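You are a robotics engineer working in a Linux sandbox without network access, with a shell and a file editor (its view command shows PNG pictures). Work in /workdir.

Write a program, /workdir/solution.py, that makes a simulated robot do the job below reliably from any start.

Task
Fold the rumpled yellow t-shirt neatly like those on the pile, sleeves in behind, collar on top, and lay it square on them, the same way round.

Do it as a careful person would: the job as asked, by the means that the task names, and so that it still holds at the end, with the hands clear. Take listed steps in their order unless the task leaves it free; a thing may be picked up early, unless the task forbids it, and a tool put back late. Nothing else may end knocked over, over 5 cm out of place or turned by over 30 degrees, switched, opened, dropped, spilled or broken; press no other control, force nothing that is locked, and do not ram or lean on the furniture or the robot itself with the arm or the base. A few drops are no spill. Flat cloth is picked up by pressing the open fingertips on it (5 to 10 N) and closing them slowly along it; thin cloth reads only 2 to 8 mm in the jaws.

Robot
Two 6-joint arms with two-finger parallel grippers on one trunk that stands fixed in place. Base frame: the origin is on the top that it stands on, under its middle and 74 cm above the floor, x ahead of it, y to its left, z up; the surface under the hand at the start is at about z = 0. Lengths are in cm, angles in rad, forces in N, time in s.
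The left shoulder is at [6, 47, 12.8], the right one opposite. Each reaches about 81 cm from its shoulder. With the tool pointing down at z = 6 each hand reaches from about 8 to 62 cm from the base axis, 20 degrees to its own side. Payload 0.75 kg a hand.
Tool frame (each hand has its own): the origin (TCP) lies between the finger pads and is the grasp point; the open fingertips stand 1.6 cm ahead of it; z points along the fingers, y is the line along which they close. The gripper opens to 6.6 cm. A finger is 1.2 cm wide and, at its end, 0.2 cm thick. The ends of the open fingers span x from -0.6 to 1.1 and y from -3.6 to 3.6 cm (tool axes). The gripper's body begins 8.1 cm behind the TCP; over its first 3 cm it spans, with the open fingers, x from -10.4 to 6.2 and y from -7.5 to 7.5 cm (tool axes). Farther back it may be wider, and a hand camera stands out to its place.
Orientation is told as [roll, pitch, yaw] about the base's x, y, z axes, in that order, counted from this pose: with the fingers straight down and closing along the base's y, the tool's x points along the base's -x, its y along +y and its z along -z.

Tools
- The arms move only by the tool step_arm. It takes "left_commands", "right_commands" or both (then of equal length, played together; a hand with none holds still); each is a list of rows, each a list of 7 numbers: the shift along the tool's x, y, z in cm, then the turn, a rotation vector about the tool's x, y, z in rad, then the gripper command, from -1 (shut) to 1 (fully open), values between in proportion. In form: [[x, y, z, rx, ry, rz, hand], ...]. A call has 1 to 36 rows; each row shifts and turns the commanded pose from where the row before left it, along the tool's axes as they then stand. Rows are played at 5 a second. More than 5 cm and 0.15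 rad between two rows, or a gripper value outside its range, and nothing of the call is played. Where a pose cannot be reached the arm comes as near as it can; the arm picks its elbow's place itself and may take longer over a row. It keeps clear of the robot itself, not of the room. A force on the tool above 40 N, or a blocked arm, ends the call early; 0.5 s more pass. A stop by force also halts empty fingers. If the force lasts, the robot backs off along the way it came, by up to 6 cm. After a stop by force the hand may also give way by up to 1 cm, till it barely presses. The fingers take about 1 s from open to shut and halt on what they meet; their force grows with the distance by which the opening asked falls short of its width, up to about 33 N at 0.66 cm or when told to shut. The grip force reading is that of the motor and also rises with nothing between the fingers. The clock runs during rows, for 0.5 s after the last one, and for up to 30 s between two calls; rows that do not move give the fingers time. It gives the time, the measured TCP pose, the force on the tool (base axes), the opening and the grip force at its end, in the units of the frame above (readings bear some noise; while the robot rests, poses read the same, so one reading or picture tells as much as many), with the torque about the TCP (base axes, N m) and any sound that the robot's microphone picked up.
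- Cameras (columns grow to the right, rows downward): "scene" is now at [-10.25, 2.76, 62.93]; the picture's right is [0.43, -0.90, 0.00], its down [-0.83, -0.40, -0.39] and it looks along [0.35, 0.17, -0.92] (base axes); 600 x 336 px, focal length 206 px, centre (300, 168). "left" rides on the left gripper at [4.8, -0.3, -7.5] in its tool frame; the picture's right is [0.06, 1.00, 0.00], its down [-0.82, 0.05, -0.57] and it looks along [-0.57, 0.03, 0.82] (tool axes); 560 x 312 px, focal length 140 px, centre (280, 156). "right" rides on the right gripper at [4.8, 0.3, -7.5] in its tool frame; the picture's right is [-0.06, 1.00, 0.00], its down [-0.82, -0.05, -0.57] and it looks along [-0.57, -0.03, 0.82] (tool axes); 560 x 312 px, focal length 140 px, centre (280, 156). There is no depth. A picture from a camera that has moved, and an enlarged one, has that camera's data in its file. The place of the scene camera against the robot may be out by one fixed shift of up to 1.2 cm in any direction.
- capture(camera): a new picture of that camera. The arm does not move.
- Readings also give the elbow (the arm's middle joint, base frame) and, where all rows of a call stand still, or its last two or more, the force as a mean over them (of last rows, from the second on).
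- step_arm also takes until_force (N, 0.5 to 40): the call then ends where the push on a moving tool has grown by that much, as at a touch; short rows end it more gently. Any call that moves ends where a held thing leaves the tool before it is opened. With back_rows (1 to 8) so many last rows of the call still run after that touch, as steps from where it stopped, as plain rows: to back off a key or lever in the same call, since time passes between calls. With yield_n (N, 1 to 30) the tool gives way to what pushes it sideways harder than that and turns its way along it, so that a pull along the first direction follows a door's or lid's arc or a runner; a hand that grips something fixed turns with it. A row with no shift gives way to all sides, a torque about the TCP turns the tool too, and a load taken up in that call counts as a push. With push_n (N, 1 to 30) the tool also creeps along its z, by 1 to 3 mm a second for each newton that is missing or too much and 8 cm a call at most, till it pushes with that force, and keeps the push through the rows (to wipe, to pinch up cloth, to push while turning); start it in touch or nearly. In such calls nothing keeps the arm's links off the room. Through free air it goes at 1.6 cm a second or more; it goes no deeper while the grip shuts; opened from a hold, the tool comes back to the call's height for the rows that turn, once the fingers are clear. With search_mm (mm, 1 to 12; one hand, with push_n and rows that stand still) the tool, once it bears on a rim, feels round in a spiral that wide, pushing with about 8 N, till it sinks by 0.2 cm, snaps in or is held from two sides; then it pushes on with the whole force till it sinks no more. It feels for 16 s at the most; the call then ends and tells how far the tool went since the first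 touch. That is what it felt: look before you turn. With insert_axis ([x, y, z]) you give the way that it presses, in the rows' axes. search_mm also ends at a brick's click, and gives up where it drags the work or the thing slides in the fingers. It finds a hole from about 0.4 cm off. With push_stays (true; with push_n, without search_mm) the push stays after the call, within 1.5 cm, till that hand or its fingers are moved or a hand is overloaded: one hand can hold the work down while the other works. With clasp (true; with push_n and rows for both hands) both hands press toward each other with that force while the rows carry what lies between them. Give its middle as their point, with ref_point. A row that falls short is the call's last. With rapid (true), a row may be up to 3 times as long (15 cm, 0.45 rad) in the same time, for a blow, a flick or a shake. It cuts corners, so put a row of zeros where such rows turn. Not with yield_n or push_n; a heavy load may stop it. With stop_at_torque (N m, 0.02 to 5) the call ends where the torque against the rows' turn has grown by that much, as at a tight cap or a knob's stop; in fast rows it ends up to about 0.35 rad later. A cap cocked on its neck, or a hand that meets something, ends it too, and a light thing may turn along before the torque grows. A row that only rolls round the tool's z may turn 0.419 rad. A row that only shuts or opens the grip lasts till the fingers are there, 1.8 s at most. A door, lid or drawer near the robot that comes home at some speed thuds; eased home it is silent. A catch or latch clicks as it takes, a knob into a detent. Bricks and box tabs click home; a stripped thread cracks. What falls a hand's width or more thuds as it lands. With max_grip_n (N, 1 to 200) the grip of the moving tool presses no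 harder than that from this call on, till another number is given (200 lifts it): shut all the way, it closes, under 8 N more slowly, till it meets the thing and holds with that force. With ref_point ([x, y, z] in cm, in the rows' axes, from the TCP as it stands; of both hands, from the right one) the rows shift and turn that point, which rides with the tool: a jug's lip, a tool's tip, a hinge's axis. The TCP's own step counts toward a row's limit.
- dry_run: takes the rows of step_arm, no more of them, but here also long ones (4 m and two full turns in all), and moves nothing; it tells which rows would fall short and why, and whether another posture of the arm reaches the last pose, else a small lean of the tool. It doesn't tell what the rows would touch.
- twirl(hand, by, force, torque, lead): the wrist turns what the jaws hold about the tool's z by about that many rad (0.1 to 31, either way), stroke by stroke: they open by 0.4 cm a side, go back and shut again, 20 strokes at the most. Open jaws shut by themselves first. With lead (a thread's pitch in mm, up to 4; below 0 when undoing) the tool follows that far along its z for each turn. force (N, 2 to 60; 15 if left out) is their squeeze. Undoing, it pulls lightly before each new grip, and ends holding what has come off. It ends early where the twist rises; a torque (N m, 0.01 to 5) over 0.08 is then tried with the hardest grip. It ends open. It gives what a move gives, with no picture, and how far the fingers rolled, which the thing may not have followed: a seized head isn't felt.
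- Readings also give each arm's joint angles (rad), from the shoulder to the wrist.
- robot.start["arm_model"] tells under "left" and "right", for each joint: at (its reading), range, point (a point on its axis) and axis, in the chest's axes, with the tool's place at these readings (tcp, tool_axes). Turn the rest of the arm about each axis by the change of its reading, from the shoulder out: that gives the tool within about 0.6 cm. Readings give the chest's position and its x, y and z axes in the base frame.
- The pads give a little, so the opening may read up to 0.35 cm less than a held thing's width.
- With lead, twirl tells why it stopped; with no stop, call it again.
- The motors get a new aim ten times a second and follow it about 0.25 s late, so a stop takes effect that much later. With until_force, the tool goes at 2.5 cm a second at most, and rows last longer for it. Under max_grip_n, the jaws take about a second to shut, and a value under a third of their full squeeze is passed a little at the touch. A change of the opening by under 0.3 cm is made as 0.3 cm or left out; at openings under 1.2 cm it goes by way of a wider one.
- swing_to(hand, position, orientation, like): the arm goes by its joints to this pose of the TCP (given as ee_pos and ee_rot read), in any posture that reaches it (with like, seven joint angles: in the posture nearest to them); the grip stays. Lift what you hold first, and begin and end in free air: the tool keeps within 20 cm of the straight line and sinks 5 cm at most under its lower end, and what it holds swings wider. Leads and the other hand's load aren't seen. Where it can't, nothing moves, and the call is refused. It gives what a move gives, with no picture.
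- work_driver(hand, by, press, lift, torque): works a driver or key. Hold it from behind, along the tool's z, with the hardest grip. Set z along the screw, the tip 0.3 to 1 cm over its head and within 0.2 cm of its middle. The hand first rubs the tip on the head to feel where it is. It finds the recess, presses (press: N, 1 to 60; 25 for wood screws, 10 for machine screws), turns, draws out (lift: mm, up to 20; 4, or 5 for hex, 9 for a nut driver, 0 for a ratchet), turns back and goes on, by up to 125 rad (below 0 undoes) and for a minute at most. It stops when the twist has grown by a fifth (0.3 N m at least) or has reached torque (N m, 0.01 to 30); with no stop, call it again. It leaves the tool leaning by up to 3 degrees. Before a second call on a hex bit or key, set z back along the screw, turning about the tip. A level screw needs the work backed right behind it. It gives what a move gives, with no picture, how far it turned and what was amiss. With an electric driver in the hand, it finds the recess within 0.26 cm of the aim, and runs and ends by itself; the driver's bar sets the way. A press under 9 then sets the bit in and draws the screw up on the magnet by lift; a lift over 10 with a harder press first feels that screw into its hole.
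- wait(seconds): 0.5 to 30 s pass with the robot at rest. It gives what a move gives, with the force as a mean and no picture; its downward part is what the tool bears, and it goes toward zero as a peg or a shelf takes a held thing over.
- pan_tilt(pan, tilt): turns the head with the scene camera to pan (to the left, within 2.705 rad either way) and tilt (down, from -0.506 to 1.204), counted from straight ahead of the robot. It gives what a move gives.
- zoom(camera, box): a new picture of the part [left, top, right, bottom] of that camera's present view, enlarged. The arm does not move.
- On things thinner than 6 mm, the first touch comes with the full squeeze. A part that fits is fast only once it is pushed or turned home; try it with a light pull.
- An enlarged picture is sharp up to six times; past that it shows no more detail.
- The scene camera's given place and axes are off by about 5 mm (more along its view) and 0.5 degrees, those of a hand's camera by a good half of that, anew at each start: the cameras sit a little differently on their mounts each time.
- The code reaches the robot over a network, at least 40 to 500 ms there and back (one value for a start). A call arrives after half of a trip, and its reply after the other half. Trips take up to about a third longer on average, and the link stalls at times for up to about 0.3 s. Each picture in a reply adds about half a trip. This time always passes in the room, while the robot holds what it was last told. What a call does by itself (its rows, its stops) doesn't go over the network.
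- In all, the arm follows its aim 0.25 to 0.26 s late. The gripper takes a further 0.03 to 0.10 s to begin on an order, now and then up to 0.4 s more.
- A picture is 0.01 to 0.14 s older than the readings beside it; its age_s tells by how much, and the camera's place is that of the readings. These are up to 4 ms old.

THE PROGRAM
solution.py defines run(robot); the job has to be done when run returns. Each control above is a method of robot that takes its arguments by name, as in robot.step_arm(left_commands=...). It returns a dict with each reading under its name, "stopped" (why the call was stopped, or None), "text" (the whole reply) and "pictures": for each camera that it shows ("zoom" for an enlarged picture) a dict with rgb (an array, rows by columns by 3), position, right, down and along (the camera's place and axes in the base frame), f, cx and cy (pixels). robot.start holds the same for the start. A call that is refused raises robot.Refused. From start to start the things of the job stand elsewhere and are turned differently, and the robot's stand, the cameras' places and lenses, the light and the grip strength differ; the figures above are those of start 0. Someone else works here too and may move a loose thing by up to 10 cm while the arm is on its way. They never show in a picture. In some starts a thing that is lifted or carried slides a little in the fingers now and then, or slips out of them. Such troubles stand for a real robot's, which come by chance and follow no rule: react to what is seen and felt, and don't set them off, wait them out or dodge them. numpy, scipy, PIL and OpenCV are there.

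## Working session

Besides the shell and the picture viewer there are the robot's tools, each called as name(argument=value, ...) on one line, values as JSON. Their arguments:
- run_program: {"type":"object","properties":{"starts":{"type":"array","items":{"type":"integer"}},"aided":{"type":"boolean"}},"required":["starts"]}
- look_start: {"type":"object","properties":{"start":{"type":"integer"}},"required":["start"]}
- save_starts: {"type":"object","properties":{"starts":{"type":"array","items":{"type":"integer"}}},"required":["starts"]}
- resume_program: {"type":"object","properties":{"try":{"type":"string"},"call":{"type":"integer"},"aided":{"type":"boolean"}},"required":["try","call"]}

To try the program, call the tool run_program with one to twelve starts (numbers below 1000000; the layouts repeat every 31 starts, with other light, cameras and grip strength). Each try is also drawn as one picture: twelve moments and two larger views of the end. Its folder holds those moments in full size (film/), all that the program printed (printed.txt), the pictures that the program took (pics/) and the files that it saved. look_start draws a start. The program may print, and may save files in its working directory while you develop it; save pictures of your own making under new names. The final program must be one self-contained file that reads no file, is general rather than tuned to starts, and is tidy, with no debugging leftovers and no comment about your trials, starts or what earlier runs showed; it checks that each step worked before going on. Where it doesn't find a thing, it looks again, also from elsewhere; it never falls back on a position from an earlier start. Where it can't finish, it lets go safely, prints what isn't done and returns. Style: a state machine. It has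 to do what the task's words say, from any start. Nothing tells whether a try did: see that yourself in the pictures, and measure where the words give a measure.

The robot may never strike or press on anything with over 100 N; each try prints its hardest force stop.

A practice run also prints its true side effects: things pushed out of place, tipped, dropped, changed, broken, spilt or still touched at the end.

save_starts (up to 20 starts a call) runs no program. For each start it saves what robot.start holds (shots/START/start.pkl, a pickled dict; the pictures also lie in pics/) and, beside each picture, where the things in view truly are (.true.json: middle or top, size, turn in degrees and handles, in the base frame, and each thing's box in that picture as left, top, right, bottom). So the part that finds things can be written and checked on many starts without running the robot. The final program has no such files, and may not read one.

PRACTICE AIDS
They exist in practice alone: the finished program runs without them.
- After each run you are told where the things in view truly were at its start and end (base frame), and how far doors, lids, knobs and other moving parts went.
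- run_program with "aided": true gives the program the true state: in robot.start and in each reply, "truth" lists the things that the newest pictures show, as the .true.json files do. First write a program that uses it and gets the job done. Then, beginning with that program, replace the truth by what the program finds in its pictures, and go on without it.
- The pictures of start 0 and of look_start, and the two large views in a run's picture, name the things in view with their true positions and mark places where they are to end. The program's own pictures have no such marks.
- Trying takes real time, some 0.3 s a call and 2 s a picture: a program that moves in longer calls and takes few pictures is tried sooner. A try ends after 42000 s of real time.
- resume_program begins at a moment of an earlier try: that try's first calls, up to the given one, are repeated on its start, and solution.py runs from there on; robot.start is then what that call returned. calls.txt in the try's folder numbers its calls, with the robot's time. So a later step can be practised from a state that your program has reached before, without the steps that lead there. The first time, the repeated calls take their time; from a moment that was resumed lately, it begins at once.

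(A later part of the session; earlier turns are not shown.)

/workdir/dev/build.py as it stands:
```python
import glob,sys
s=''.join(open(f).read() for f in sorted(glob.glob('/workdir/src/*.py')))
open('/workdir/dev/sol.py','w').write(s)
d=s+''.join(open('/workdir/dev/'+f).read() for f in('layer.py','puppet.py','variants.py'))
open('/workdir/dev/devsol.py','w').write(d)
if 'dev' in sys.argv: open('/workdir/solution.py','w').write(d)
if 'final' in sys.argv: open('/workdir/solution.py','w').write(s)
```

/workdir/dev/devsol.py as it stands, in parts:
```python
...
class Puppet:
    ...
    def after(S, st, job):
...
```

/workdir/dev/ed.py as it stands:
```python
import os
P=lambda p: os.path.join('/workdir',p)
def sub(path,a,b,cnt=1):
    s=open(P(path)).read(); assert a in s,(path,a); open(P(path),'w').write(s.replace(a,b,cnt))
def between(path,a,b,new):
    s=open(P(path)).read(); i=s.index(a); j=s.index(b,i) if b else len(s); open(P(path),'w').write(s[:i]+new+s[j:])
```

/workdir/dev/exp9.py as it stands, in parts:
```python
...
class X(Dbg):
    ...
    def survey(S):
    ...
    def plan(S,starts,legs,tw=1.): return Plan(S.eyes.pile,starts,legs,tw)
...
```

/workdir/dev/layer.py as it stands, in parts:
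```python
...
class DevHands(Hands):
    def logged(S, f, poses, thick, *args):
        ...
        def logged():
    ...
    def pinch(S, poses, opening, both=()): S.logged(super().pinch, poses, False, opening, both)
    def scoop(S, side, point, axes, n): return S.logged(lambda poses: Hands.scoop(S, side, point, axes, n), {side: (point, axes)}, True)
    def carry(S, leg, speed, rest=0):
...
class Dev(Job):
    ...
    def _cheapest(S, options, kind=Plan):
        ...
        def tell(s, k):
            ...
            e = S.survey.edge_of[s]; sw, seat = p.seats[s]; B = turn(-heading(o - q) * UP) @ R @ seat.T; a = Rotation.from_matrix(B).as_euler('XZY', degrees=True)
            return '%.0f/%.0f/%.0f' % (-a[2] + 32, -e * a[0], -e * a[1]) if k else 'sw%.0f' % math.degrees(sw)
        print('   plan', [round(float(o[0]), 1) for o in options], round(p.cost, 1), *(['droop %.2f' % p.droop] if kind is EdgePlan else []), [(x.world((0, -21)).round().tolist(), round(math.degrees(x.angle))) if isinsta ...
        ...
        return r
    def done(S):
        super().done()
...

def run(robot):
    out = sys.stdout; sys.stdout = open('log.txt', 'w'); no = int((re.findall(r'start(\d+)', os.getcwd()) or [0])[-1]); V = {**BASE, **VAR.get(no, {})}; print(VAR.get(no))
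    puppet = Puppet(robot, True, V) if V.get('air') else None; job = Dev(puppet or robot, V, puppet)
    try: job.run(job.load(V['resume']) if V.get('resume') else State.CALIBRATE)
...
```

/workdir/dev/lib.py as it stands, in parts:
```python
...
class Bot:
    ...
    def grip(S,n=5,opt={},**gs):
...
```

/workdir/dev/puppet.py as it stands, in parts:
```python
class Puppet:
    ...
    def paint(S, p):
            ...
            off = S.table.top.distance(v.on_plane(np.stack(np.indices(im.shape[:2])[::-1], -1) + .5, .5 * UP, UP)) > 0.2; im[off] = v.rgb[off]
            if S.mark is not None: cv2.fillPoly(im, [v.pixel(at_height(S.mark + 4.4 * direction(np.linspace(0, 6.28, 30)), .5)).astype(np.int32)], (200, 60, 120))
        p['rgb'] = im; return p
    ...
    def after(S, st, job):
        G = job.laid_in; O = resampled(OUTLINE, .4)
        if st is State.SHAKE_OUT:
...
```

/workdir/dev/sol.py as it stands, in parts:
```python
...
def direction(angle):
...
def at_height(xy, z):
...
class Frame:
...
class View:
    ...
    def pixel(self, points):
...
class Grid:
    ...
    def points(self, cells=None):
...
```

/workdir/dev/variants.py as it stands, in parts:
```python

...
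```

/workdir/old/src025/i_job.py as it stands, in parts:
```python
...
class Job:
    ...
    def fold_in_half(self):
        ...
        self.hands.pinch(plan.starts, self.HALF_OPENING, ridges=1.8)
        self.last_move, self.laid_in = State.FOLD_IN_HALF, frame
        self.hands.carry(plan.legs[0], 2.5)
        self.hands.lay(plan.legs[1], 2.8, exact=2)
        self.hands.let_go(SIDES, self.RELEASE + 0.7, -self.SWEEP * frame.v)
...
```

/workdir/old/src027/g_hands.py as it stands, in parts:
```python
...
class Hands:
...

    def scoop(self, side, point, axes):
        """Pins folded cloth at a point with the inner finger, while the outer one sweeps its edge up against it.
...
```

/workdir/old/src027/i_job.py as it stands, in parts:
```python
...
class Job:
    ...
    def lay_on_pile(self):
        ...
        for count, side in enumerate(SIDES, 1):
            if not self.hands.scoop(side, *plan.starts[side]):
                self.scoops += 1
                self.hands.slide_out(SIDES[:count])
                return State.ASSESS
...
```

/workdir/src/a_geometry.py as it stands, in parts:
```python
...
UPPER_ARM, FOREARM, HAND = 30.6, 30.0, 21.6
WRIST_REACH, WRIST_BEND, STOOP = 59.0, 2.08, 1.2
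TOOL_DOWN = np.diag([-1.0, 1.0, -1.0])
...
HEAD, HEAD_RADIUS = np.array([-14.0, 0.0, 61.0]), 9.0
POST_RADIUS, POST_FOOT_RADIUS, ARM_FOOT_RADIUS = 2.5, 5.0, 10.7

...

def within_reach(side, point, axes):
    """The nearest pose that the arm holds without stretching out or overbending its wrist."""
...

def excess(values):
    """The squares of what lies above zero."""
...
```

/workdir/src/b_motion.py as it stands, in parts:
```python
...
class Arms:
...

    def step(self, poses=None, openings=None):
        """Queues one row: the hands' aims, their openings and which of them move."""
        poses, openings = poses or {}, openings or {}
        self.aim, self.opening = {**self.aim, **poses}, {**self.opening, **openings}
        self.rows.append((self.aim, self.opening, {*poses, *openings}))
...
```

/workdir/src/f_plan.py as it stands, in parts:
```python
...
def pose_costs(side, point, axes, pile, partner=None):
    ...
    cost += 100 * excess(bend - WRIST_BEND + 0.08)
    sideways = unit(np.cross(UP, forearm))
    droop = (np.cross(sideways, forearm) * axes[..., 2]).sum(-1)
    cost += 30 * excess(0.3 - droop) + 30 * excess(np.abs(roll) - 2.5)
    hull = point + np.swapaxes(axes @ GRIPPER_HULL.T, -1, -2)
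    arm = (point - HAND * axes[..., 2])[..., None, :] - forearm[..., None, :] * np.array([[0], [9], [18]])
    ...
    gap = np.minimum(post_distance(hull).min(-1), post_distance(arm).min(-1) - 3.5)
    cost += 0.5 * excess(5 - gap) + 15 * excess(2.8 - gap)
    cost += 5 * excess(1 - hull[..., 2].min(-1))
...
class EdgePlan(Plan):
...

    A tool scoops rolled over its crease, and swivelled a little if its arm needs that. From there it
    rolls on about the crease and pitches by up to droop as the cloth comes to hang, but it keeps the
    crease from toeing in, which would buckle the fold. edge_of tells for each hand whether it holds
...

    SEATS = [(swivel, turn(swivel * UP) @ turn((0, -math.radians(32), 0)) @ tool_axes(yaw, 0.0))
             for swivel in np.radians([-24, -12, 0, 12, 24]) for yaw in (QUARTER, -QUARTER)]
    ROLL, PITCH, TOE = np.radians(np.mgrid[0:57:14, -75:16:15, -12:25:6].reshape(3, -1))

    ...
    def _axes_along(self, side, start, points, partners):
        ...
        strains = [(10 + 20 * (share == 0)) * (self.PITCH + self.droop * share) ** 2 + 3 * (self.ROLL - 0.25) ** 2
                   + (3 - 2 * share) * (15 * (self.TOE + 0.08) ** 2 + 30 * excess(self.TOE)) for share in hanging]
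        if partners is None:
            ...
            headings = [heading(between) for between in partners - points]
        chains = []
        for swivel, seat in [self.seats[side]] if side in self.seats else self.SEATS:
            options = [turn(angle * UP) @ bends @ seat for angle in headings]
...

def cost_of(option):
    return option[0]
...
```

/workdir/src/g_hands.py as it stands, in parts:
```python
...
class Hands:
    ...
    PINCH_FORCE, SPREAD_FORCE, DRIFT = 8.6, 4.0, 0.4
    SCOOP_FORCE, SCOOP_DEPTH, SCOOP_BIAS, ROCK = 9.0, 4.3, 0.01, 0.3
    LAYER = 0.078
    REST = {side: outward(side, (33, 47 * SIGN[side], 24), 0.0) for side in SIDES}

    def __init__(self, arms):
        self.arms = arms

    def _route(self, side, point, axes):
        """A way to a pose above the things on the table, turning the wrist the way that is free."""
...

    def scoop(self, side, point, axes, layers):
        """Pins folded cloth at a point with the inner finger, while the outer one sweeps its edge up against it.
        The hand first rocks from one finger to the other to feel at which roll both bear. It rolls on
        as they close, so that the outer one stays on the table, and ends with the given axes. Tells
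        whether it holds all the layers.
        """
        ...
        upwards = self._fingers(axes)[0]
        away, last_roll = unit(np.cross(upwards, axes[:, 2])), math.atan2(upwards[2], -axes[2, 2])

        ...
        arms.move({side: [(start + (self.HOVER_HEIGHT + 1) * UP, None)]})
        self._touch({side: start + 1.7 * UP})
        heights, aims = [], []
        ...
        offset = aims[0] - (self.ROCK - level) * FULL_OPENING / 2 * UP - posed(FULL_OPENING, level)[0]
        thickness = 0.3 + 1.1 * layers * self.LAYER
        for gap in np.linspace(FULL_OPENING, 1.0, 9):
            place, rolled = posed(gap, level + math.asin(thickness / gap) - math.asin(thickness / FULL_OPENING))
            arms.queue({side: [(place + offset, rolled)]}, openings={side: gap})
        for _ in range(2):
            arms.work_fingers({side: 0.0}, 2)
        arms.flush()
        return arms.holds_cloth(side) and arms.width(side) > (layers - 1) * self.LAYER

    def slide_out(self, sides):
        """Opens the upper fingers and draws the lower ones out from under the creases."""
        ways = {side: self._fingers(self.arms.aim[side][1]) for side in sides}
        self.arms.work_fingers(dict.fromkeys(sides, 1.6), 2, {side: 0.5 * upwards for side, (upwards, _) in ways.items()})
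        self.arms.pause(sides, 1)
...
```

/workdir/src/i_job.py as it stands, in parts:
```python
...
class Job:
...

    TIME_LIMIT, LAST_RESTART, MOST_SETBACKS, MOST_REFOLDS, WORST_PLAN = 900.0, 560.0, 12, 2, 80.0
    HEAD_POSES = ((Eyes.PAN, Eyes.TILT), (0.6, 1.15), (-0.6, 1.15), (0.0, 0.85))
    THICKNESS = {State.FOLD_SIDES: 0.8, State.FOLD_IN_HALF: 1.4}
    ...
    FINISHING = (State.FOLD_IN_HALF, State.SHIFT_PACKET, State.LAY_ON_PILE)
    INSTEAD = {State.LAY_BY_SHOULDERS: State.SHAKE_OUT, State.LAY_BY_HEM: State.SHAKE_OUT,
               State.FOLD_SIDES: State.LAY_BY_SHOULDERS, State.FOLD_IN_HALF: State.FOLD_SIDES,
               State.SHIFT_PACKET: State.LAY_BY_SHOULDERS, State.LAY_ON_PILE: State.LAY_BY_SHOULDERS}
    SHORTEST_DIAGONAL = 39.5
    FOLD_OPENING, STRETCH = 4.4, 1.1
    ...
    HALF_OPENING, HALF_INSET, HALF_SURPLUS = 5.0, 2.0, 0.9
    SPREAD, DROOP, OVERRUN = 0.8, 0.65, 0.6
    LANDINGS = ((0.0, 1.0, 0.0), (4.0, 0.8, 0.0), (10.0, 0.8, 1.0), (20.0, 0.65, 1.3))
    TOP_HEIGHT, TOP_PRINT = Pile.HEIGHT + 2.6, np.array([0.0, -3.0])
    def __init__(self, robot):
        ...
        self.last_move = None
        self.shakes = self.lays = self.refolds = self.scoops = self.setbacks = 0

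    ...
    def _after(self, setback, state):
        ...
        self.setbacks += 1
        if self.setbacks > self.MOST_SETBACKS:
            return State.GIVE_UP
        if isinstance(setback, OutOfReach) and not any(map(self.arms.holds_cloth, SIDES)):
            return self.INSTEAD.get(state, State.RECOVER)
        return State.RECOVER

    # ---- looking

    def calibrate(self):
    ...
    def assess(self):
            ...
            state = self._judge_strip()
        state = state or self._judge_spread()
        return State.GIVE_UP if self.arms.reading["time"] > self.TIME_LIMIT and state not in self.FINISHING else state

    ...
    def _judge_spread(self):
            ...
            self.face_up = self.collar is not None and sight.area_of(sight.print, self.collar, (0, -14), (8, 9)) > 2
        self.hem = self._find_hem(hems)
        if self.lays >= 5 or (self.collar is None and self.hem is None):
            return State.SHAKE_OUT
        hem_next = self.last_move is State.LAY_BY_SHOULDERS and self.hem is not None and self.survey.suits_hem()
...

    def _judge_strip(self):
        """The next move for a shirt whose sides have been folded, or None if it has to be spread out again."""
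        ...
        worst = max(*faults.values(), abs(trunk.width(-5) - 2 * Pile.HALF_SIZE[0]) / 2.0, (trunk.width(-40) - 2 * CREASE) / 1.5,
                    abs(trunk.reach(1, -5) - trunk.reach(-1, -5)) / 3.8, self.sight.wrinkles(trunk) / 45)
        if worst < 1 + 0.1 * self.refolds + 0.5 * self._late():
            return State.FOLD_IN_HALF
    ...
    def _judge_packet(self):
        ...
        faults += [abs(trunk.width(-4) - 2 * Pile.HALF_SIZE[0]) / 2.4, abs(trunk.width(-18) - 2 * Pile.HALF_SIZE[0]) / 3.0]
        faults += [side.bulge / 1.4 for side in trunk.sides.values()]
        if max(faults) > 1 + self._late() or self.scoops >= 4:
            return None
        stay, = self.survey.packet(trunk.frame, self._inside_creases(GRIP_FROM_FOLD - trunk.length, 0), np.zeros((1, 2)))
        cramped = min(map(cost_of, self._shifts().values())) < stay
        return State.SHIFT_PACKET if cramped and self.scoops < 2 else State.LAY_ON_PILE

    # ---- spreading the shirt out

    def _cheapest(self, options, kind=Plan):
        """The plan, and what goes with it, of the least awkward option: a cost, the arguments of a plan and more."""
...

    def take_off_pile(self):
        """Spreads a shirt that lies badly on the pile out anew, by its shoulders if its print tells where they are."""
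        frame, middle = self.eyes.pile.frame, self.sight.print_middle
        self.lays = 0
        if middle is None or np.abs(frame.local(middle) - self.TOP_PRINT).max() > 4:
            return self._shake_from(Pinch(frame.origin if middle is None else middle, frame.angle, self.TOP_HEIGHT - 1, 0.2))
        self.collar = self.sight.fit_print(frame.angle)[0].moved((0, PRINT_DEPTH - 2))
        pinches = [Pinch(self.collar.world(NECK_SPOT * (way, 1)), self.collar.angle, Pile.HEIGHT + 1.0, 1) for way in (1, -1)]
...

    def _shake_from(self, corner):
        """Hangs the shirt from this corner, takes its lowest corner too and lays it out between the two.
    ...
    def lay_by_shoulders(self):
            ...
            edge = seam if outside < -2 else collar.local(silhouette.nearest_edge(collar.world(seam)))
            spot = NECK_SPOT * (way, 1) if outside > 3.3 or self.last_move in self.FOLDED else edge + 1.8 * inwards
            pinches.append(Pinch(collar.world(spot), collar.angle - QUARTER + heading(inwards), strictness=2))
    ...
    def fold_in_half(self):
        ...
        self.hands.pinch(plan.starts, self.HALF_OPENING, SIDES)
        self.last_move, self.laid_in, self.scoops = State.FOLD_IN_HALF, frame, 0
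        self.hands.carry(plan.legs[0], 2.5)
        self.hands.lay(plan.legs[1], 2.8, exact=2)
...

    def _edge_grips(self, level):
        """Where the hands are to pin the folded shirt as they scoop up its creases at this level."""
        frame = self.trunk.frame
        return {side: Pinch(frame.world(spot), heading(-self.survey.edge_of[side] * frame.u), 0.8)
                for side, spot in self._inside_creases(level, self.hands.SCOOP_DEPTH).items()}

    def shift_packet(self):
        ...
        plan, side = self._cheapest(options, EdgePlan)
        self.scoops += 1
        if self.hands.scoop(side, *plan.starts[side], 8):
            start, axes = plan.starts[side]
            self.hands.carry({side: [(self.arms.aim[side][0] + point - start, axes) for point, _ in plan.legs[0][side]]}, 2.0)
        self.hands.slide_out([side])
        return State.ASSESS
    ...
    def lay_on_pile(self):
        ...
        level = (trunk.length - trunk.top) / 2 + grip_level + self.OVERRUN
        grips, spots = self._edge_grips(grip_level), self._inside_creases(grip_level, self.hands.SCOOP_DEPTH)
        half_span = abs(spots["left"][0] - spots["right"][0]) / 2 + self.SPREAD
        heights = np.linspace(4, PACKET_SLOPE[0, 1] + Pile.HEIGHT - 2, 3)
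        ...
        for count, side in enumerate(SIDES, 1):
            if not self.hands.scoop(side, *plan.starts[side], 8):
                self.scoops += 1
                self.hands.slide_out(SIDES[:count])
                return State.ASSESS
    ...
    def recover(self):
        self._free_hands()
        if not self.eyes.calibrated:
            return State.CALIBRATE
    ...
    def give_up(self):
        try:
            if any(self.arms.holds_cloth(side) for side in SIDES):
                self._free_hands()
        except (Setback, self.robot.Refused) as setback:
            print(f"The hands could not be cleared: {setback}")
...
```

```bash
cd /workdir; cat > /tmp/e1.py <<'E'
import sys; sys.path.insert(0,'/workdir/dev')
from ed import *
A,B,F,G,H,J='src/a_geometry.py','src/b_motion.py','src/f_plan.py','src/g_hands.py','src/h_survey.py','src/i_job.py'
sub(A,"WRIST_REACH, WRIST_BEND, STOOP = 59.0, 2.08, 1.2","WRIST_REACH, WRIST_BEND, LEAST_DROOP, STOOP = 59.0, 2.08, 0.2, 1.2")
sub(A,"POST_RADIUS, POST_FOOT_RADIUS, ARM_FOOT_RADIUS = 2.5, 5.0, 10.7","POST_RADIUS, POST_GAP, POST_FOOT_RADIUS, ARM_FOOT_RADIUS = 2.5, 3.2, 5.0, 10.7")
between(A,"def within_reach","def excess",'''def droop_of(forearm, axes):
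    """The sine of the angle by which tools point below their forearms; about zero the wrist has to spin round."""
    return (np.cross(unit(np.cross(UP, forearm)), forearm) * axes[..., 2]).sum(-1)


def post_offset(points):
    """The vectors from the axis of the post that carries the head to some points."""
    along = POST_TOP - POST_FOOT
    return points - POST_FOOT - np.clip((points - POST_FOOT) @ along / (along @ along), 0, 1)[..., None] * along


def post_distance(points):
    """The distance of points from the head and its post."""
    return np.minimum(np.linalg.norm(post_offset(points), axis=-1) - POST_RADIUS, np.linalg.norm(points - HEAD, axis=-1) - HEAD_RADIUS)


def within_reach(side, point, axes):
    """The nearest pose in which the arm is not stretched out, its wrist is bent but not overbent and its hand clears the post."""
    for _ in range(200):
        span, stoop, bend, forearm = arm_posture(side, point, axes)
        slack = min(WRIST_REACH - span, 25 * (STOOP - stoop), 25 * (WRIST_BEND - bend))
        away, hull = unit(point - SHOULDER[side]), GRIPPER_HULL @ axes.T
        gaps = post_distance(point + hull)
        if slack < 0 and axes[:, 2] @ away > 0.9:
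            point = point - 0.1 * away
        elif slack < 0:
            axes = turn(0.01 * unit(np.cross(axes[:, 2], away))) @ axes
        elif slack > 0.4 and gaps.min() < POST_GAP:
            axes = turn(0.01 * unit(np.cross(hull[gaps.argmin()], post_offset(point + hull[gaps.argmin()])))) @ axes
        elif slack > 0.4 and droop_of(forearm, axes) < LEAST_DROOP:
            axes = turn(0.01 * unit(np.cross(UP, forearm))) @ axes
        else:
            break
    return point, axes


''')
sub(F,'''    sideways = unit(np.cross(UP, forearm))
    droop = (np.cross(sideways, forearm) * axes[..., 2]).sum(-1)
    cost += 30 * excess(0.3 - droop) + 30 * excess(np.abs(roll) - 2.5)
''','''    cost += 50 * excess(LEAST_DROOP + 0.1 - droop_of(forearm, axes)) + 30 * excess(np.abs(roll) - 2.5)
''')
sub(F,"15 * excess(2.8 - gap)","15 * excess(POST_GAP - gap)")
sub(F,"np.mgrid[0:57:14, -75:16:15, -12:25:6]","np.mgrid[0:55:9, -75:16:15, -12:19:6]")
sub(F,"15 * (self.TOE + 0.08) ** 2 + 30 * excess(self.TOE))","15 * (self.TOE + 0.08) ** 2 + 100 * excess(self.TOE))")
sub(B,'''        poses, openings = poses or {}, openings or {}
''','''        poses, openings = {side: within_reach(side, *pose) for side, pose in poses.items()}, openings or {}
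''')
sub(B,"def step(self, poses=None, openings=None):","def step(self, poses, openings=None):")

# scoop
sub(G,'''        self.arms = arms

    def _route''','''        self.arms, self.relief = arms, 0.0

    def _route''')
between(G,"        thickness = 0.3 + 1.1 * layers * self.LAYER","        return arms.holds_cloth(side) and arms.width",'''        thickness = 0.3 + 1.1 * layers * self.LAYER
        relief = self.relief + np.interp(np.linalg.norm((point - SHOULDER[side])[:2]), *self.RELIEF)
        for gap in np.linspace(FULL_OPENING, 1.0, 9):
            place, rolled = posed(gap, level + math.asin((thickness - relief) / gap) - math.asin(thickness / FULL_OPENING))
            arms.queue({side: [(place + offset, rolled)]}, openings={side: gap})
        for _ in range(2):
            arms.work_fingers({side: 0.0}, 2)
        try:
            arms.flush()
        except Setback:
            self.relief = min(self.relief + 0.15, 0.45)
            raise
''')
sub(G,'''        as they close, so that the outer one stays on the table, and ends with the given axes. Tells
        whether it holds all the layers.''','''        as they close, so that the outer one stays on the table, and ends with the given axes. Near the
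        shoulder, and after a jam, that finger is relieved, for there friction draws it into the table.
        Tells whether the hand holds all the layers.''')
sub(G,"    LAYER = 0.078\n","    LAYER, RELIEF = 0.078, ((34, 44), (0.25, 0.0))\n")
sub(G,"SCOOP_FORCE, SCOOP_DEPTH, SCOOP_BIAS, ROCK = 9.0, 4.3, 0.01, 0.3","SCOOP_FORCE, SCOOP_BIAS, ROCK = 9.0, 0.01, 0.3")

# job
sub(J,'''    INSTEAD = {State.LAY_BY_SHOULDERS: State.SHAKE_OUT, State.LAY_BY_HEM: State.SHAKE_OUT,
               State.FOLD_SIDES: State.LAY_BY_SHOULDERS, State.FOLD_IN_HALF: State.FOLD_SIDES,
               State.SHIFT_PACKET: State.LAY_BY_SHOULDERS, State.LAY_ON_PILE: State.LAY_BY_SHOULDERS}
''','''    INSTEAD = {State.FOLD_SIDES: State.LAY_BY_SHOULDERS, State.FOLD_IN_HALF: State.FOLD_SIDES,
               State.SHIFT_PACKET: State.LAY_ON_PILE, State.SHAKE_OUT: State.RECOVER}
''')
sub(J,'''        if self.setbacks > self.MOST_SETBACKS:
            return State.GIVE_UP
        if isinstance(setback, OutOfReach) and not any(map(self.arms.holds_cloth, SIDES)):
            return self.INSTEAD.get(state, State.RECOVER)
        return State.RECOVER
''','''        if self.setbacks > self.MOST_SETBACKS:
            return State.GIVE_UP
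        if not isinstance(setback, OutOfReach) or any(map(self.arms.holds_cloth, SIDES)) or state is State.TAKE_OFF_PILE:
            return State.RECOVER
        if state is State.FOLD_SIDES and self.last_move in self.FOLDED:
            return State.SHAKE_OUT
        return self.INSTEAD.get(state, State.SHAKE_OUT)
''')
sub(J,"    SPREAD, DROOP, OVERRUN = 0.8, 0.65, 0.6\n","    SCOOP_DEPTHS, SPREAD, DROOP, OVERRUN = (4.3, 5.2, 5.8), 0.8, 0.65, 0.6\n")
sub(J,"self.shakes = self.lays = self.refolds = self.scoops = self.setbacks = 0","self.shakes = self.lays = self.refolds = self.packets = self.shifts = self.misses = self.setbacks = 0")
sub(J,'''        state = state or self._judge_spread()
''','''        state = state or self._judge_spread()
''')
sub(J,'''        self.hem = self._find_hem(hems)
        if self.lays >= 5 or (self.collar is None and self.hem is None):
''','''        self.hem = self._find_hem(hems)
        if self.lays >= self.MOST_LAYS or self.last_move in self.FOLDED or (self.collar is None and self.hem is None):
''')
sub(J,"    TIME_LIMIT, LAST_RESTART, MOST_SETBACKS, MOST_REFOLDS, WORST_PLAN = 900.0, 560.0, 12, 2, 80.0\n","    TIME_LIMIT, LAST_RESTART, WORST_PLAN = 900.0, 560.0, 80.0\n    MOST_SETBACKS, MOST_LAYS, MOST_REFOLDS, MOST_SHIFTS, MOST_MISSES = 12, 4, 2, 2, 4\n")
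sub(J,'''                    abs(trunk.reach(1, -5) - trunk.reach(-1, -5)) / 3.8, self.sight.wrinkles(trunk) / 45)
''','''                    self._off_centre() / 1.5, self.sight.wrinkles(trunk) / 45)
''')
sub(J,'''    def _judge_strip(self):''','''    def _off_centre(self):
        """How far the collar and the print lie from midway between the creases."""
        trunk = self.trunk
        return abs(trunk.reach(1, -5) - trunk.reach(-1, -5) - trunk.frame.local(self.sight.print_middle)[0]) / 2

    def _judge_strip(self):''')
between(J,"        faults += [side.bulge / 1.4 for side in trunk.sides.values()]","    # ---- spreading",'''        faults += [side.bulge / 1.4 for side in trunk.sides.values()]
        faults += [self._off_centre() / 1.8, self.sight.fit_print(trunk.frame.angle)[1] / 0.27]
        begun = self.shifts or self.misses
        if max(faults) > 1 + 0.1 * (self.packets - 1) + 0.2 * bool(begun) + self._late() or self.misses >= self.MOST_MISSES:
            return None
        stay, = self.survey.packet(trunk.frame, self._inside_creases(GRIP_FROM_FOLD - trunk.length, 0), np.zeros((1, 2)))
        cramped = min(map(cost_of, self._shifts().values())) < stay
        return State.SHIFT_PACKET if cramped and self.shifts < self.MOST_SHIFTS else State.LAY_ON_PILE

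''')
between(J,"    def take_off_pile(self):","    def _shake_from",'''    def take_off_pile(self):
        """Spreads a shirt that lies badly on the pile out anew."""
        frame, middle = self.eyes.pile.frame, self.sight.print_middle
        spot = frame.local(frame.origin if middle is None else middle)
        return self._shake_from(Pinch(frame.world(np.clip(spot, -5, 5)), frame.angle, Pile.HEIGHT + 1.2, 0.2))

''')
sub(J,"if outside > 3.3 or self.last_move in self.FOLDED else","if outside > 3.3 else")
sub(J,"        self.last_move, self.laid_in, self.scoops = State.FOLD_IN_HALF, frame, 0\n","        self.last_move, self.laid_in = State.FOLD_IN_HALF, frame\n        self.packets, self.shifts, self.misses = self.packets + 1, 0, 0\n")
sub(J,'''    def _edge_grips(self, level):
        """Where the hands are to pin the folded shirt as they scoop up its creases at this level."""
        frame = self.trunk.frame
        return {side: Pinch(frame.world(spot), heading(-self.survey.edge_of[side] * frame.u), 0.8)
                for side, spot in self._inside_creases(level, self.hands.SCOOP_DEPTH).items()}
''','''    def _edge_grips(self, level):
        """Where the hands are to pin the folded shirt as they scoop up its creases at this level; after a miss they bite deeper."""
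        frame, depth = self.trunk.frame, self.SCOOP_DEPTHS[min(self.misses, len(self.SCOOP_DEPTHS) - 1)]
        return {side: Pinch(frame.world(spot), heading(-self.survey.edge_of[side] * frame.u), 0.8)
                for side, spot in self._inside_creases(level, depth).items()}
''')
sub(J,'''        self.scoops += 1
        if self.hands.scoop(side, *plan.starts[side], 8):
            start, axes = plan.starts[side]
            self.hands.carry({side: [(self.arms.aim[side][0] + point - start, axes) for point, _ in plan.legs[0][side]]}, 2.0)
''','''        self.shifts += 1
        if self.hands.scoop(side, *plan.starts[side]):
            start, axes = plan.starts[side]
            self.hands.carry({side: [(self.arms.aim[side][0] + point - start, axes) for point, _ in plan.legs[0][side]]}, 2.0)
        else:
            self.misses += 1
''')
sub(J,"        grips, spots = self._edge_grips(grip_level), self._inside_creases(grip_level, self.hands.SCOOP_DEPTH)\n","        grips = self._edge_grips(grip_level)\n        spots = {side: trunk.frame.local(grip.point) for side, grip in grips.items()}\n")
sub(J,'''            if not self.hands.scoop(side, *plan.starts[side], 8):
                self.scoops += 1
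''','''            if not self.hands.scoop(side, *plan.starts[side]):
                self.misses += 1
''')
sub(G,"def scoop(self, side, point, axes, layers):","def scoop(self, side, point, axes):")
sub(G,"1.1 * layers * self.LAYER","1.1 * self.PACKET_LAYERS * self.LAYER")
sub(G,"> (layers - 1) * self.LAYER","> (self.PACKET_LAYERS - 1) * self.LAYER")
sub(G,"    LAYER, RELIEF = 0.078, ((34, 44), (0.25, 0.0))\n","    LAYER, PACKET_LAYERS, RELIEF = 0.078, 8, ((34, 44), (0.25, 0.0))\n")
sub(J,'''            if any(self.arms.holds_cloth(side) for side in SIDES):
                self._free_hands()
''','''            self._free_hands()
''')
L='dev/layer.py'
sub(L,"def scoop(S, side, point, axes, n): return S.logged(lambda poses: Hands.scoop(S, side, point, axes, n)","def scoop(S, side, point, axes): return S.logged(lambda poses: Hands.scoop(S, side, point, axes)")
between(L,"    def done(S):","\n\ndef run(robot):","")
open(P('dev/variants.py'),'w').write("\n\nBASE = dict(air=0, verbose=1, TIME_LIMIT=260, LAST_RESTART=200, MOST_SETBACKS=3)\nVAR = {}\n")
E
python /tmp/e1.py && python dev/build.py && time dev/allfake.sh 0,1,2,3,4,5,7,8,9,10,11,12,13,14,15,16,17,18,19,21,23,24,25,26,27,28,29,30
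```

```text
 0 |sh 30+3 20+1 |ls 19+4 (35,22,150) |fan 15+12 -1,(33,20,15),right |half 0+5 |sh 30+2 20+1 |ls 19+4 (35,22,150) |fan 15+12 -1,(33,20,15),right |half 0+5 |sh 30+3 20+1 |ls 19+4 (35,22,150) |fan 15+12 -1,(33,20,15),right |half 0+5 |GIVE_UP 
 1 |sh 57+1 58+0 57+1 |ls 45+3 (26,-15,-120) |fan 13+0 1,(16,-15,-112),left |half 0+5 |sh 57+0 58+0 57+1 |ls 45+3 (26,-15,-120) |fan 13+0 1,(16,-15,-112),left |half 0+5 |sh 57+0 58+0 57+1 |GIVE_UP 
 2 |sh 10+0 10+1 |ls 8+1 (37,14,0) |fan 4+2 1,(35,15,15),right |half 0+3 |sh 10+0 10+1 |ls 8+1 (37,14,0) |fan 4+2 1,(35,15,15),right |half 0+3 |sh 10+0 10+1 |ls 8+1 (37,14,0) |fan 4+2 1,(35,15,15),right |half 0+3 |GIVE_UP 
 3 |sh 31+1 28+0 28+2 |ls 23+3 (30,-15,-128) |fan 4+1 1,(18,-15,-120),left |half 0+5 |sh 31+0 28+0 28+2 |ls 23+3 (30,-15,-128) |fan 4+1 1,(18,-15,-120),left |half 0+5 |sh 31+0 28+0 28+2 |GIVE_UP 
 4 |sh 12+0 12+0 |ls 8+1 (37,14,0) |fan 5+3 1,(35,15,7),right |half 0+2 |sh 12+0 12+1 |ls 8+1 (37,14,0) |fan 5+3 1,(35,15,7),right |half 0+2 |sh 12+0 12+1 |ls 8+1 (37,14,0) |fan 5+3 1,(35,15,7),right |half 0+2 |GIVE_UP 
 5 |sh 8+0 8+0 |ls 6+1 (37,12,0) |fan 3+2 1,(33,15,22),right |half 0+2 |sh 8+0 8+0 |ls 6+1 (37,12,0) |fan 3+2 1,(33,15,22),right |half 0+2 |sh 8+0 8+0 |ls 6+1 (37,12,0) |fan 3+2 1,(33,15,22),right |half 0+2 |GIVE_UP 
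 7 |sh 5+0 5+1 |ls 4+2 (37,4,-30) |fan 2+1 1,(33,-0,-45),left |half 0+2 |sh 5+0 5+1 |ls 4+2 (37,4,-30) |fan 2+1 1,(33,-0,-45),left |half 0+2 |sh 5+1 5+1 |ls 4+2 (37,4,-30) |fan 2+1 1,(33,-0,-45),left |half 0+2 |GIVE_UP 
 8 |sh 8+0 8+0 |ls 7+1 (37,8,0) |fan 3+4 -1,(33,14,22),right |half 0+3 |sh 8+0 8+0 |ls 7+1 (37,8,0) |fan 3+4 -1,(33,14,22),right |half 0+3 |sh 8+0 8+0 |ls 7+1 (37,8,0) |fan 3+4 -1,(33,14,22),right |half 0+3 |GIVE_UP 
 9 |sh 7+0 6+0 |ls 5+1 (37,8,7) |fan 2+2 -1,(33,12,22),right |half 0+2 |sh 7+0 6+0 |ls 5+1 (37,8,7) |fan 2+2 -1,(33,12,22),right |half 0+2 |sh 7+0 6+0 |ls 5+1 (37,8,7) |fan 2+2 -1,(33,12,22),right |half 0+2 |GIVE_UP 
10 |sh 81+1 84+0 89+4 |ls 61+3 (30,-16,-135) |fan 45+1 1,(20,-17,-128),left |half 0+5 |sh 81+0 84+0 89+4 |ls 61+3 (30,-16,-135) |fan 45+1 1,(20,-17,-128),left |half 0+5 |sh 81+0 84+0 89+4 |GIVE_UP 
11 |sh 16+0 16+1 |ls 14+2 (37,16,0) |fan 6+3 1,(33,19,15),right |half 0+2 |sh 16+1 8+1 |ls 8+2 (33,16,158) |fan 6+9 -1,(33,18,15),right |half 0+3 |sh 16+0 16+1 |ls 14+2 (37,16,0) |fan 6+3 1,(33,19,15),right |half 0+2 |GIVE_UP 
12 |sh 7+0 7+0 |ls 4+1 (37,8,0) |fan 2+4 -1,(33,10,15),right |half 0+2 |sh 7+0 7+0 |ls 4+1 (37,8,0) |fan 2+4 -1,(33,10,15),right |half 0+2 |sh 7+0 7+0 |ls 4+1 (37,8,0) |fan 2+4 -1,(33,10,15),right |half 0+2 |GIVE_UP 
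13 |sh 3+0 3+1 |ls 3+1 (37,2,0) |fan 2+2 -1,(33,12,22),right |half 0+2 |sh 3+0 3+1 |ls 3+1 (37,2,0) |fan 2+2 -1,(33,12,22),right |half 0+2 |sh 3+0 3+1 |ls 3+1 (37,2,0) |fan 2+2 -1,(33,12,22),right |half 0+2 |GIVE_UP 
14 |sh 8+0 7+0 |ls 5+1 (37,8,7) |fan 2+2 -1,(33,12,22),right |half 0+2 |sh 8+0 7+0 |ls 5+1 (37,8,7) |fan 2+2 -1,(33,12,22),right |half 0+2 |sh 8+0 7+0 |ls 5+1 (37,8,7) |fan 2+2 -1,(33,12,22),right |half 0+2 |GIVE_UP 
15 |sh 4+0 4+0 |ls 4+1 (37,6,0) |fan 2+3 -1,(33,12,22),right |half 0+3 |sh 4+0 4+0 |ls 4+1 (37,6,0) |fan 2+3 -1,(33,12,22),right |half 0+3 |sh 4+0 4+0 |ls 4+1 (37,6,0) |fan 2+3 -1,(33,12,22),right |half 0+3 |GIVE_UP 
16 |sh 3+0 3+0 |ls 2+1 (37,2,0) |fan 2+2 -1,(33,10,15),right |half 0+2 |sh 3+0 3+1 |ls 2+1 (37,2,0) |fan 2+2 -1,(33,10,15),right |half 0+2 |sh 3+0 3+0 |ls 2+1 (37,2,0) |fan 2+2 -1,(33,10,15),right |half 0+2 |GIVE_UP 
17 |sh 4+0 4+1 |ls 3+1 (37,4,0) |fan 2+2 -1,(33,10,15),right |half 0+2 |sh 4+0 4+1 |ls 3+1 (37,4,0) |fan 2+2 -1,(33,10,15),right |half 0+2 |sh 4+0 4+1 |ls 3+1 (37,4,0) |fan 2+2 -1,(33,10,15),right |half 0+2 |GIVE_UP 
18 |sh 59+1 61+0 60+1 |ls 51+6 (24,-11,-105) |fan 17+0 1,(16,-13,-105),left |half 0+4 |sh 59+0 61+0 60+1 |ls 51+6 (24,-11,-105) |fan 17+0 1,(16,-13,-105),left |half 0+4 |sh 59+0 61+0 60+1 |GIVE_UP 
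19 |sh 6+0 5+1 |ls 4+2 (29,12,172) |fan 2+3 -1,(32,-3,-53),left |half 0+2 |sh 6+0 5+1 |ls 4+2 (29,12,172) |fan 2+3 -1,(32,-3,-53),left |half 0+2 |sh 6+0 5+1 |ls 4+2 (29,12,172) |fan 2+3 -1,(32,-3,-53),left |half 0+2 |GIVE_UP 
21 |sh 10+0 9+1 |ls 7+2 (31,12,150) |fan 4+3 -1,(31,16,30),right |half 0+4 |sh 10+0 9+1 |ls 7+2 (31,12,150) |fan 4+3 -1,(31,16,30),right |half 0+4 |sh 10+0 9+1 |ls 7+2 (31,12,150) |fan 4+3 -1,(31,16,30),right |half 0+4 |GIVE_UP 
23 |sh 194+1 194+0 213+4 |ls 173+4 (17,-22,-7) |fan 119+16 -1,(15,-17,172),right |half 0+7 |sh 194+1 194+0 213+4 |ls 173+4 (17,-22,-7) |fan 119+16 -1,(15,-17,172),right |half 0+7 |sh 194+0 194+0 213+4 |GIVE_UP 
24 |sh 4+0 4+0 |ls 3+1 (37,6,0) |fan 2+3 -1,(33,12,22),right |half 0+2 |sh 4+0 4+0 |ls 3+1 (37,6,0) |fan 2+3 -1,(33,12,22),right |half 0+2 |sh 4+0 4+0 |ls 3+1 (37,6,0) |fan 2+3 -1,(33,12,22),right |half 0+2 |GIVE_UP 
25 |sh 7+0 7+0 |ls 6+1 (35,12,0) |fan 2+2 1,(33,13,22),right |half 0+2 |sh 7+0 7+0 |ls 6+1 (35,12,0) |fan 2+2 1,(33,13,22),right |half 0+2 |sh 7+0 7+0 |ls 6+1 (35,12,0) |fan 2+2 1,(33,13,22),right |half 0+2 |GIVE_UP 
26 |sh 6+0 6+1 |ls 5+2 (35,4,-38) |fan 2+1 1,(33,-0,-45),left |half 0+2 |sh 6+1 6+1 |ls 5+2 (35,4,-38) |fan 2+1 1,(33,-0,-45),left |half 0+2 |sh 6+0 6+1 |ls 5+2 (35,4,-38) |fan 2+1 1,(33,-0,-45),left |half 0+2 |GIVE_UP 
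27 |sh 5+0 5+0 |ls 4+1 (37,6,0) |fan 2+3 -1,(33,12,22),right |half 0+3 |sh 5+0 5+0 |ls 4+1 (37,6,0) |fan 2+3 -1,(33,12,22),right |half 0+3 |sh 5+0 5+0 |ls 4+1 (37,6,0) |fan 2+3 -1,(33,12,22),right |half 0+3 |GIVE_UP 
28 |sh 16+0 16+0 |ls 13+2 (37,16,0) |fan 5+2 1,(33,17,15),right |half 0+2 |sh 16+0 16+0 |ls 13+2 (37,16,0) |fan 5+2 1,(33,17,15),right |half 0+2 |sh 16+0 16+0 |ls 13+2 (37,16,0) |fan 5+2 1,(33,17,15),right |half 0+2 |GIVE_UP 
29 |sh 4+0 4+1 |ls 3+2 (33,2,-38) |fan 2+1 1,(33,-2,-45),left |half 0+3 |sh 4+0 4+1 |ls 3+2 (33,2,-38) |fan 2+1 1,(33,-2,-45),left |half 0+3 |sh 4+1 4+1 |ls 3+2 (33,2,-38) |fan 2+1 1,(33,-2,-45),left |half 0+3 |GIVE_UP 
30 |sh 11+0 11+0 |ls 8+1 (33,16,7) |fan 4+2 1,(33,17,22),right |half 0+4 |sh 11+0 11+0 |ls 8+1 (33,16,7) |fan 4+2 1,(33,17,22),right |half 0+4 |sh 11+0 11+0 |ls 8+1 (33,16,7) |fan 4+2 1,(33,17,22),right |half 0+4 |GIVE_UP 
real	3m51.877s
user	7m23.270s
sys	0m10.681s
```

```bash
cd /workdir; python - <<'E'
import sys; sys.path.insert(0,'/workdir/dev')
from ed import *
sub('dev/puppet.py',"            if S.mark is not None: cv2.fillPoly(im, [v.pixel(at_height(S.mark + 4.4 * direction(np.linspace(0, 6.28, 30)), .5)).astype(np.int32)], (200, 60, 120))",
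"            for ring in PRINT_RIMS.reshape(9, 12, 2) if S.mark is not None else (): cv2.fillPoly(im, [np.round(16 * (v.pixel(at_height(Frame(S.mark, S.ang).world(ring), .5)) - .5)).astype(np.int32)], (200, 60, 120), cv2.LINE_AA, 4)")
sub('dev/puppet.py',"G = job.laid_in; O =","G = job.laid_in; S.ang = G.angle if G else 0; O =")
E
python dev/build.py; time dev/allfake.sh 0,1,2,3,10,12,13,14,16,17,18,19,23,28 | sed -E 's/\|sh.*\|half/|half/'; for s in 0 1 3 10 12 13 14 16 17 18 23 28; do echo $s $(grep -A2 "LAY_ON_PILE" /tmp/fake_$s.txt | grep -m1 plan | cut -c1-200); done
```

```text
 0 |half 0+5 |shift 2+3 |pile 0+12 |DONE 
 1 |half 0+5 |pile 0+16 |DONE 
 2 |half 0+3 |pile 0+15 |DONE 
 3 |half 0+5 |pile 0+21 |DONE 
10 |half 0+5 |shift 10+2 |shift 3+2 |pile 0+13 |DONE 
12 |half 0+2 |pile 0+15 |DONE 
13 |half 0+2 |pile 0+18 |DONE 
14 |half 0+2 |pile 0+12 |DONE 
16 |half 0+2 |pile 0+40 |DONE 
17 |half 0+2 |pile 0+44 |DONE 
18 |half 0+4 |pile 0+43 |GIVE_UP 
19 |half 0+2 |pile 0+17 |DONE 
23 |half 0+7 |pile 0+12 |DONE 
28 |half 0+2 |pile 0+14 |DONE 
0 plan [0.0, 4.0, 10.0, 20.0] 12.1 droop 0.65 [] {'l': ['sw-12', '41/-30/-6', '50/-30/0', '32/-0/-6'], 'r': ['sw0', '68/-30/-0', '41/-30/-6', '32/-0/-6']} 4.9s
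1 plan [0.0, 4.0, 10.0, 20.0] 16.4 droop 0.65 [] {'l': ['sw12', '41/-15/-0', '32/-30/-12', '32/-15/-12'], 'r': ['sw0', '32/-30/-6', '50/-30/0', '41/-0/-6']} 2.4s
3 plan [0.0, 4.0, 10.0, 20.0] 20.6 droop 0.65 [] {'l': ['sw0', '50/-30/-0', '32/-45/-12', '32/-0/-12'], 'r': ['sw12', '32/-30/-6', '50/-30/0', '41/-0/-6']} 3.9s
10 plan [0.0, 4.0, 10.0, 20.0] 12.8 droop 0.65 [] {'l': ['sw12', '50/-15/-0', '50/-30/-6', '32/0/-6'], 'r': ['sw0', '41/-30/-6', '41/-30/-6', '41/-0/-6']} 4.2s
12 plan [0.0, 4.0, 10.0, 20.0] 14.6 droop 0.42 [] {'l': ['sw24', '41/-15/-6', '86/-15/0', '41/0/-6'], 'r': ['sw0', '41/-15/-6', '41/-15/-6', '32/-0/-6']} 3.6s
13 plan [0.0, 4.0, 10.0, 20.0] 17.6 droop 0.65 [] {'l': ['sw-12', '41/-30/-6', '59/-30/-6', '68/0/-12'], 'r': ['sw-12', '41/-30/-6', '41/-15/-0', '32/-0/-6']} 4.3s
14 plan [0.0, 4.0, 10.0, 20.0] 11.9 droop 0.65 [] {'l': ['sw12', '41/-30/-6', '77/-30/0', '41/0/-6'], 'r': ['sw0', '50/-30/-6', '50/-30/-6', '32/0/-6']} 4.4s
16 plan [0.0, 4.0, 10.0, 20.0] 40.2 droop 0.27 [] {'l': ['sw24', '41/-15/-6', '86/15/18', '59/0/0'], 'r': ['sw0', '41/-15/-6', '41/-15/-6', '32/-0/-12']} 4.9s
17 plan [0.0, 4.0, 10.0, 20.0] 43.5 droop 0.27 [] {'l': ['sw24', '41/-15/-6', '86/15/18', '50/0/0'], 'r': ['sw0', '41/-15/-6', '41/-15/-12', '32/-15/-6']} 5.2s
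18 plan [0.0, 4.0, 10.0, 20.0] 43.3 droop 0.65 [] {'l': ['sw0', '41/-15/-0', '32/-45/-12', '32/15/-12'], 'r': ['sw0', '32/-30/-6', '86/-45/-6', '32/15/-6']} 3.1s
23 plan [0.0, 4.0, 10.0, 20.0] 12.1 droop 0.65 [] {'l': ['sw12', '41/-30/-6', '41/-30/-6', '32/-0/-6'], 'r': ['sw0', '32/-30/-6', '41/-30/-6', '32/-0/-6']} 2.4s
28 plan [0.0, 4.0, 10.0, 20.0] 13.5 droop 0.65 [] {'l': ['sw0', '41/-30/-6', '41/-30/-6', '32/0/-6'], 'r': ['sw12', '50/-30/-0', '50/-30/-0', '32/-0/-6']} 2.4s
real	1m26.426s
user	2m41.472s
sys	0m2.703s
```

```bash
cd /workdir; cat > /tmp/e2.py <<'E'
import sys; sys.path.insert(0,'/workdir/dev')
from ed import *
A,B,F,G,H,J='src/a_geometry.py','src/b_motion.py','src/f_plan.py','src/g_hands.py','src/h_survey.py','src/i_job.py'
between(F,"    SEATS = [","    ROLL, PITCH",'''    SEATS = [(15 * swivel ** 2 + 25 * lean ** 2,
              turn(way * swivel * UP) @ turn((0, -math.radians(32), 0)) @ turn((way * lean, 0, 0)) @ tool_axes(yaw, 0.0))
             for swivel, lean in np.radians([(0, 0), (12, 0), (24, 0), (0, 15), (12, 15), (0, 28), (12, 28)])
             for way in ((1, -1) if swivel or lean else (1,)) for yaw in (QUARTER, -QUARTER)]
''')
sub(F,"A tool scoops rolled over its crease, and swivelled a little if its arm needs that. From there it\n    rolls on","A tool scoops rolled over its crease, swivelled or leaning along it if its arm needs that. Then it\n    rolls on")
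between(F,"        chains = []\n","def cost_of",'''        best = math.inf, None, None
        for cost, seat in [self.seats[side]] if side in self.seats else self.SEATS:
            first = (turn(headings[0] * UP) @ seat if isinstance(start, Pinch) else start[1])[None]
            costs = [cost + pose_costs(side, points[0], first, self.pile, partners[0])]
            if costs[0] > best[0]:
                continue
            options = [first] + [turn(angle * UP) @ bends @ seat for angle in headings[1:]]
            costs += [0.35 * (pose_costs(side, point, option, self.pile, partner) + strain)
                      for point, option, partner, strain in list(zip(points, options, partners, strains))[1:]]
            if sum(each.min() for each in costs) > best[0]:
                continue
            steps = [3 - before.reshape(-1, 9) @ after.reshape(-1, 9).T for before, after in zip(options, options[1:])]
            total, chosen = cheapest_chain(costs, [3 * step + 20 * excess(step - 1) for step in steps])
            best = min(best, (total, [option[index] for option, index in zip(options, chosen)], (cost, seat)), key=cost_of)
        total, axes, self.seats[side] = best
        return total, axes


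''')
sub(G,"away, last_roll = unit(np.cross(upwards, axes[:, 2])), math.atan2(upwards[2], -axes[2, 2])","away, last_roll = unit(np.cross(UP, upwards)), math.asin(upwards[2])")
sub(G,"self._touch({side: start + 1.7 * UP})","self._touch({side: start + (1.7 + 0.85 * abs(axes[2, 0])) * UP})")
sub('dev/layer.py',"'sw%.0f' % math.degrees(sw)","'sw%.0f/%.0f' % (math.degrees(wrapped(heading(seat[:, 1]), math.pi)), math.degrees(math.asin(abs(seat[2, 0]) / .848)))")
E
python /tmp/e2.py; python dev/build.py; time dev/allfake.sh 0,1,2,3,10,12,13,14,16,17,18,19,23,28 | sed -E 's/\|sh.*\|half/|half/'; for s in 0 1 2 3 10 12 13 14 16 17 18 19 23 28; do echo $s $(grep -A2 "LAY_ON_PILE" /tmp/fake_$s.txt | grep -m1 plan | cut -c30-220); done
```

```text
 0 |half 0+5 |shift 2+3 |pile 0+12 |DONE 
 1 |half 0+5 |pile 0+16 |DONE 
 2 |half 0+3 |pile 0+14 |DONE 
 3 |half 0+5 |pile 0+21 |DONE 
10 |half 0+5 |shift 10+2 |shift 3+2 |pile 0+13 |DONE 
12 |half 0+2 |pile 0+13 |DONE 
13 |half 0+2 |pile 0+18 |DONE 
14 |half 0+2 |pile 0+12 |DONE 
16 |half 0+2 |pile 0+31 |DONE 
17 |half 0+2 |pile 0+29 |DONE 
18 |half 0+4 |pile 0+43 |GIVE_UP 
19 |half 0+2 |pile 0+16 |DONE 
23 |half 0+7 |pile 0+12 |DONE 
28 |half 0+2 |pile 0+12 |DONE 
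0 ] 12.0 droop 0.65 [] {'l': ['sw-12/0', '41/-30/-6', '50/-30/0', '32/-0/-6'], 'r': ['sw0/0', '68/-30/-0', '41/-30/-6', '32/-0/-6']} 2.4s
1 ] 16.4 droop 0.65 [] {'l': ['sw12/0', '41/-15/-0', '32/-30/-12', '32/-15/-12'], 'r': ['sw0/0', '32/-30/-6', '50/-30/0', '41/-0/-6']} 2.5s
2 ] 14.5 droop 0.65 [] {'l': ['sw0/0', '41/-30/-6', '59/-30/-6', '32/-0/-6'], 'r': ['sw12/15', '59/-30/-0', '50/-30/-0', '32/0/-6']} 2.8s
3 ] 20.6 droop 0.65 [] {'l': ['sw0/0', '50/-30/-0', '32/-45/-12', '32/-0/-12'], 'r': ['sw12/0', '32/-30/-6', '50/-30/0', '41/-0/-6']} 3.8s
10 ] 12.7 droop 0.65 [] {'l': ['sw12/0', '50/-15/-0', '50/-30/-6', '32/0/-6'], 'r': ['sw0/0', '41/-30/-6', '41/-30/-6', '41/-0/-6']} 3.4s
12 ] 13.2 droop 0.42 [] {'l': ['sw0/15', '41/-15/-6', '77/-15/0', '41/-0/-6'], 'r': ['sw0/0', '41/-15/-6', '41/-15/-6', '32/-0/-6']} 3.2s
13 ] 17.5 droop 0.65 [] {'l': ['sw-12/0', '41/-30/-6', '59/-30/-6', '68/0/-12'], 'r': ['sw-12/0', '41/-30/-6', '41/-15/-0', '32/-0/-6']} 3.5s
14 ] 11.8 droop 0.65 [] {'l': ['sw12/0', '41/-30/-6', '77/-30/0', '41/0/-6'], 'r': ['sw0/0', '50/-30/-6', '50/-30/-6', '32/0/-6']} 2.1s
16 ] 31.2 droop 0.27 [] {'l': ['sw0/28', '41/-15/-6', '86/-0/6', '50/-0/-6'], 'r': ['sw0/0', '41/-15/-6', '41/-15/-6', '32/-0/-12']} 6.2s
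17 ] 28.7 droop 0.27 [] {'l': ['sw0/28', '41/-15/-6', '86/-0/12', '41/0/0'], 'r': ['sw0/0', '41/-15/-6', '41/-15/-12', '32/-15/-6']} 5.7s
18 ] 43.2 droop 0.65 [] {'l': ['sw0/0', '41/-15/-0', '32/-45/-12', '32/15/-12'], 'r': ['sw0/0', '32/-30/-6', '86/-45/-6', '32/15/-6']} 3.5s
19 ] 15.7 droop 0.65 [] {'l': ['sw0/0', '59/-30/0', '59/-30/-6', '32/-0/-6'], 'r': ['sw12/15', '32/-30/-6', '41/-30/-0', '32/-15/-12']} 3.7s
23 ] 11.9 droop 0.65 [] {'l': ['sw12/0', '41/-30/-6', '41/-30/-6', '32/-0/-6'], 'r': ['sw0/0', '32/-30/-6', '41/-30/-6', '32/-0/-6']} 1.8s
28 ] 12.4 droop 0.65 [] {'l': ['sw0/0', '41/-30/-6', '41/-30/-6', '32/0/-6'], 'r': ['sw-12/15', '50/-30/-6', '50/-30/-6', '32/0/-6']} 3.7s
real	1m27.430s
user	2m35.917s
sys	0m3.078s
```

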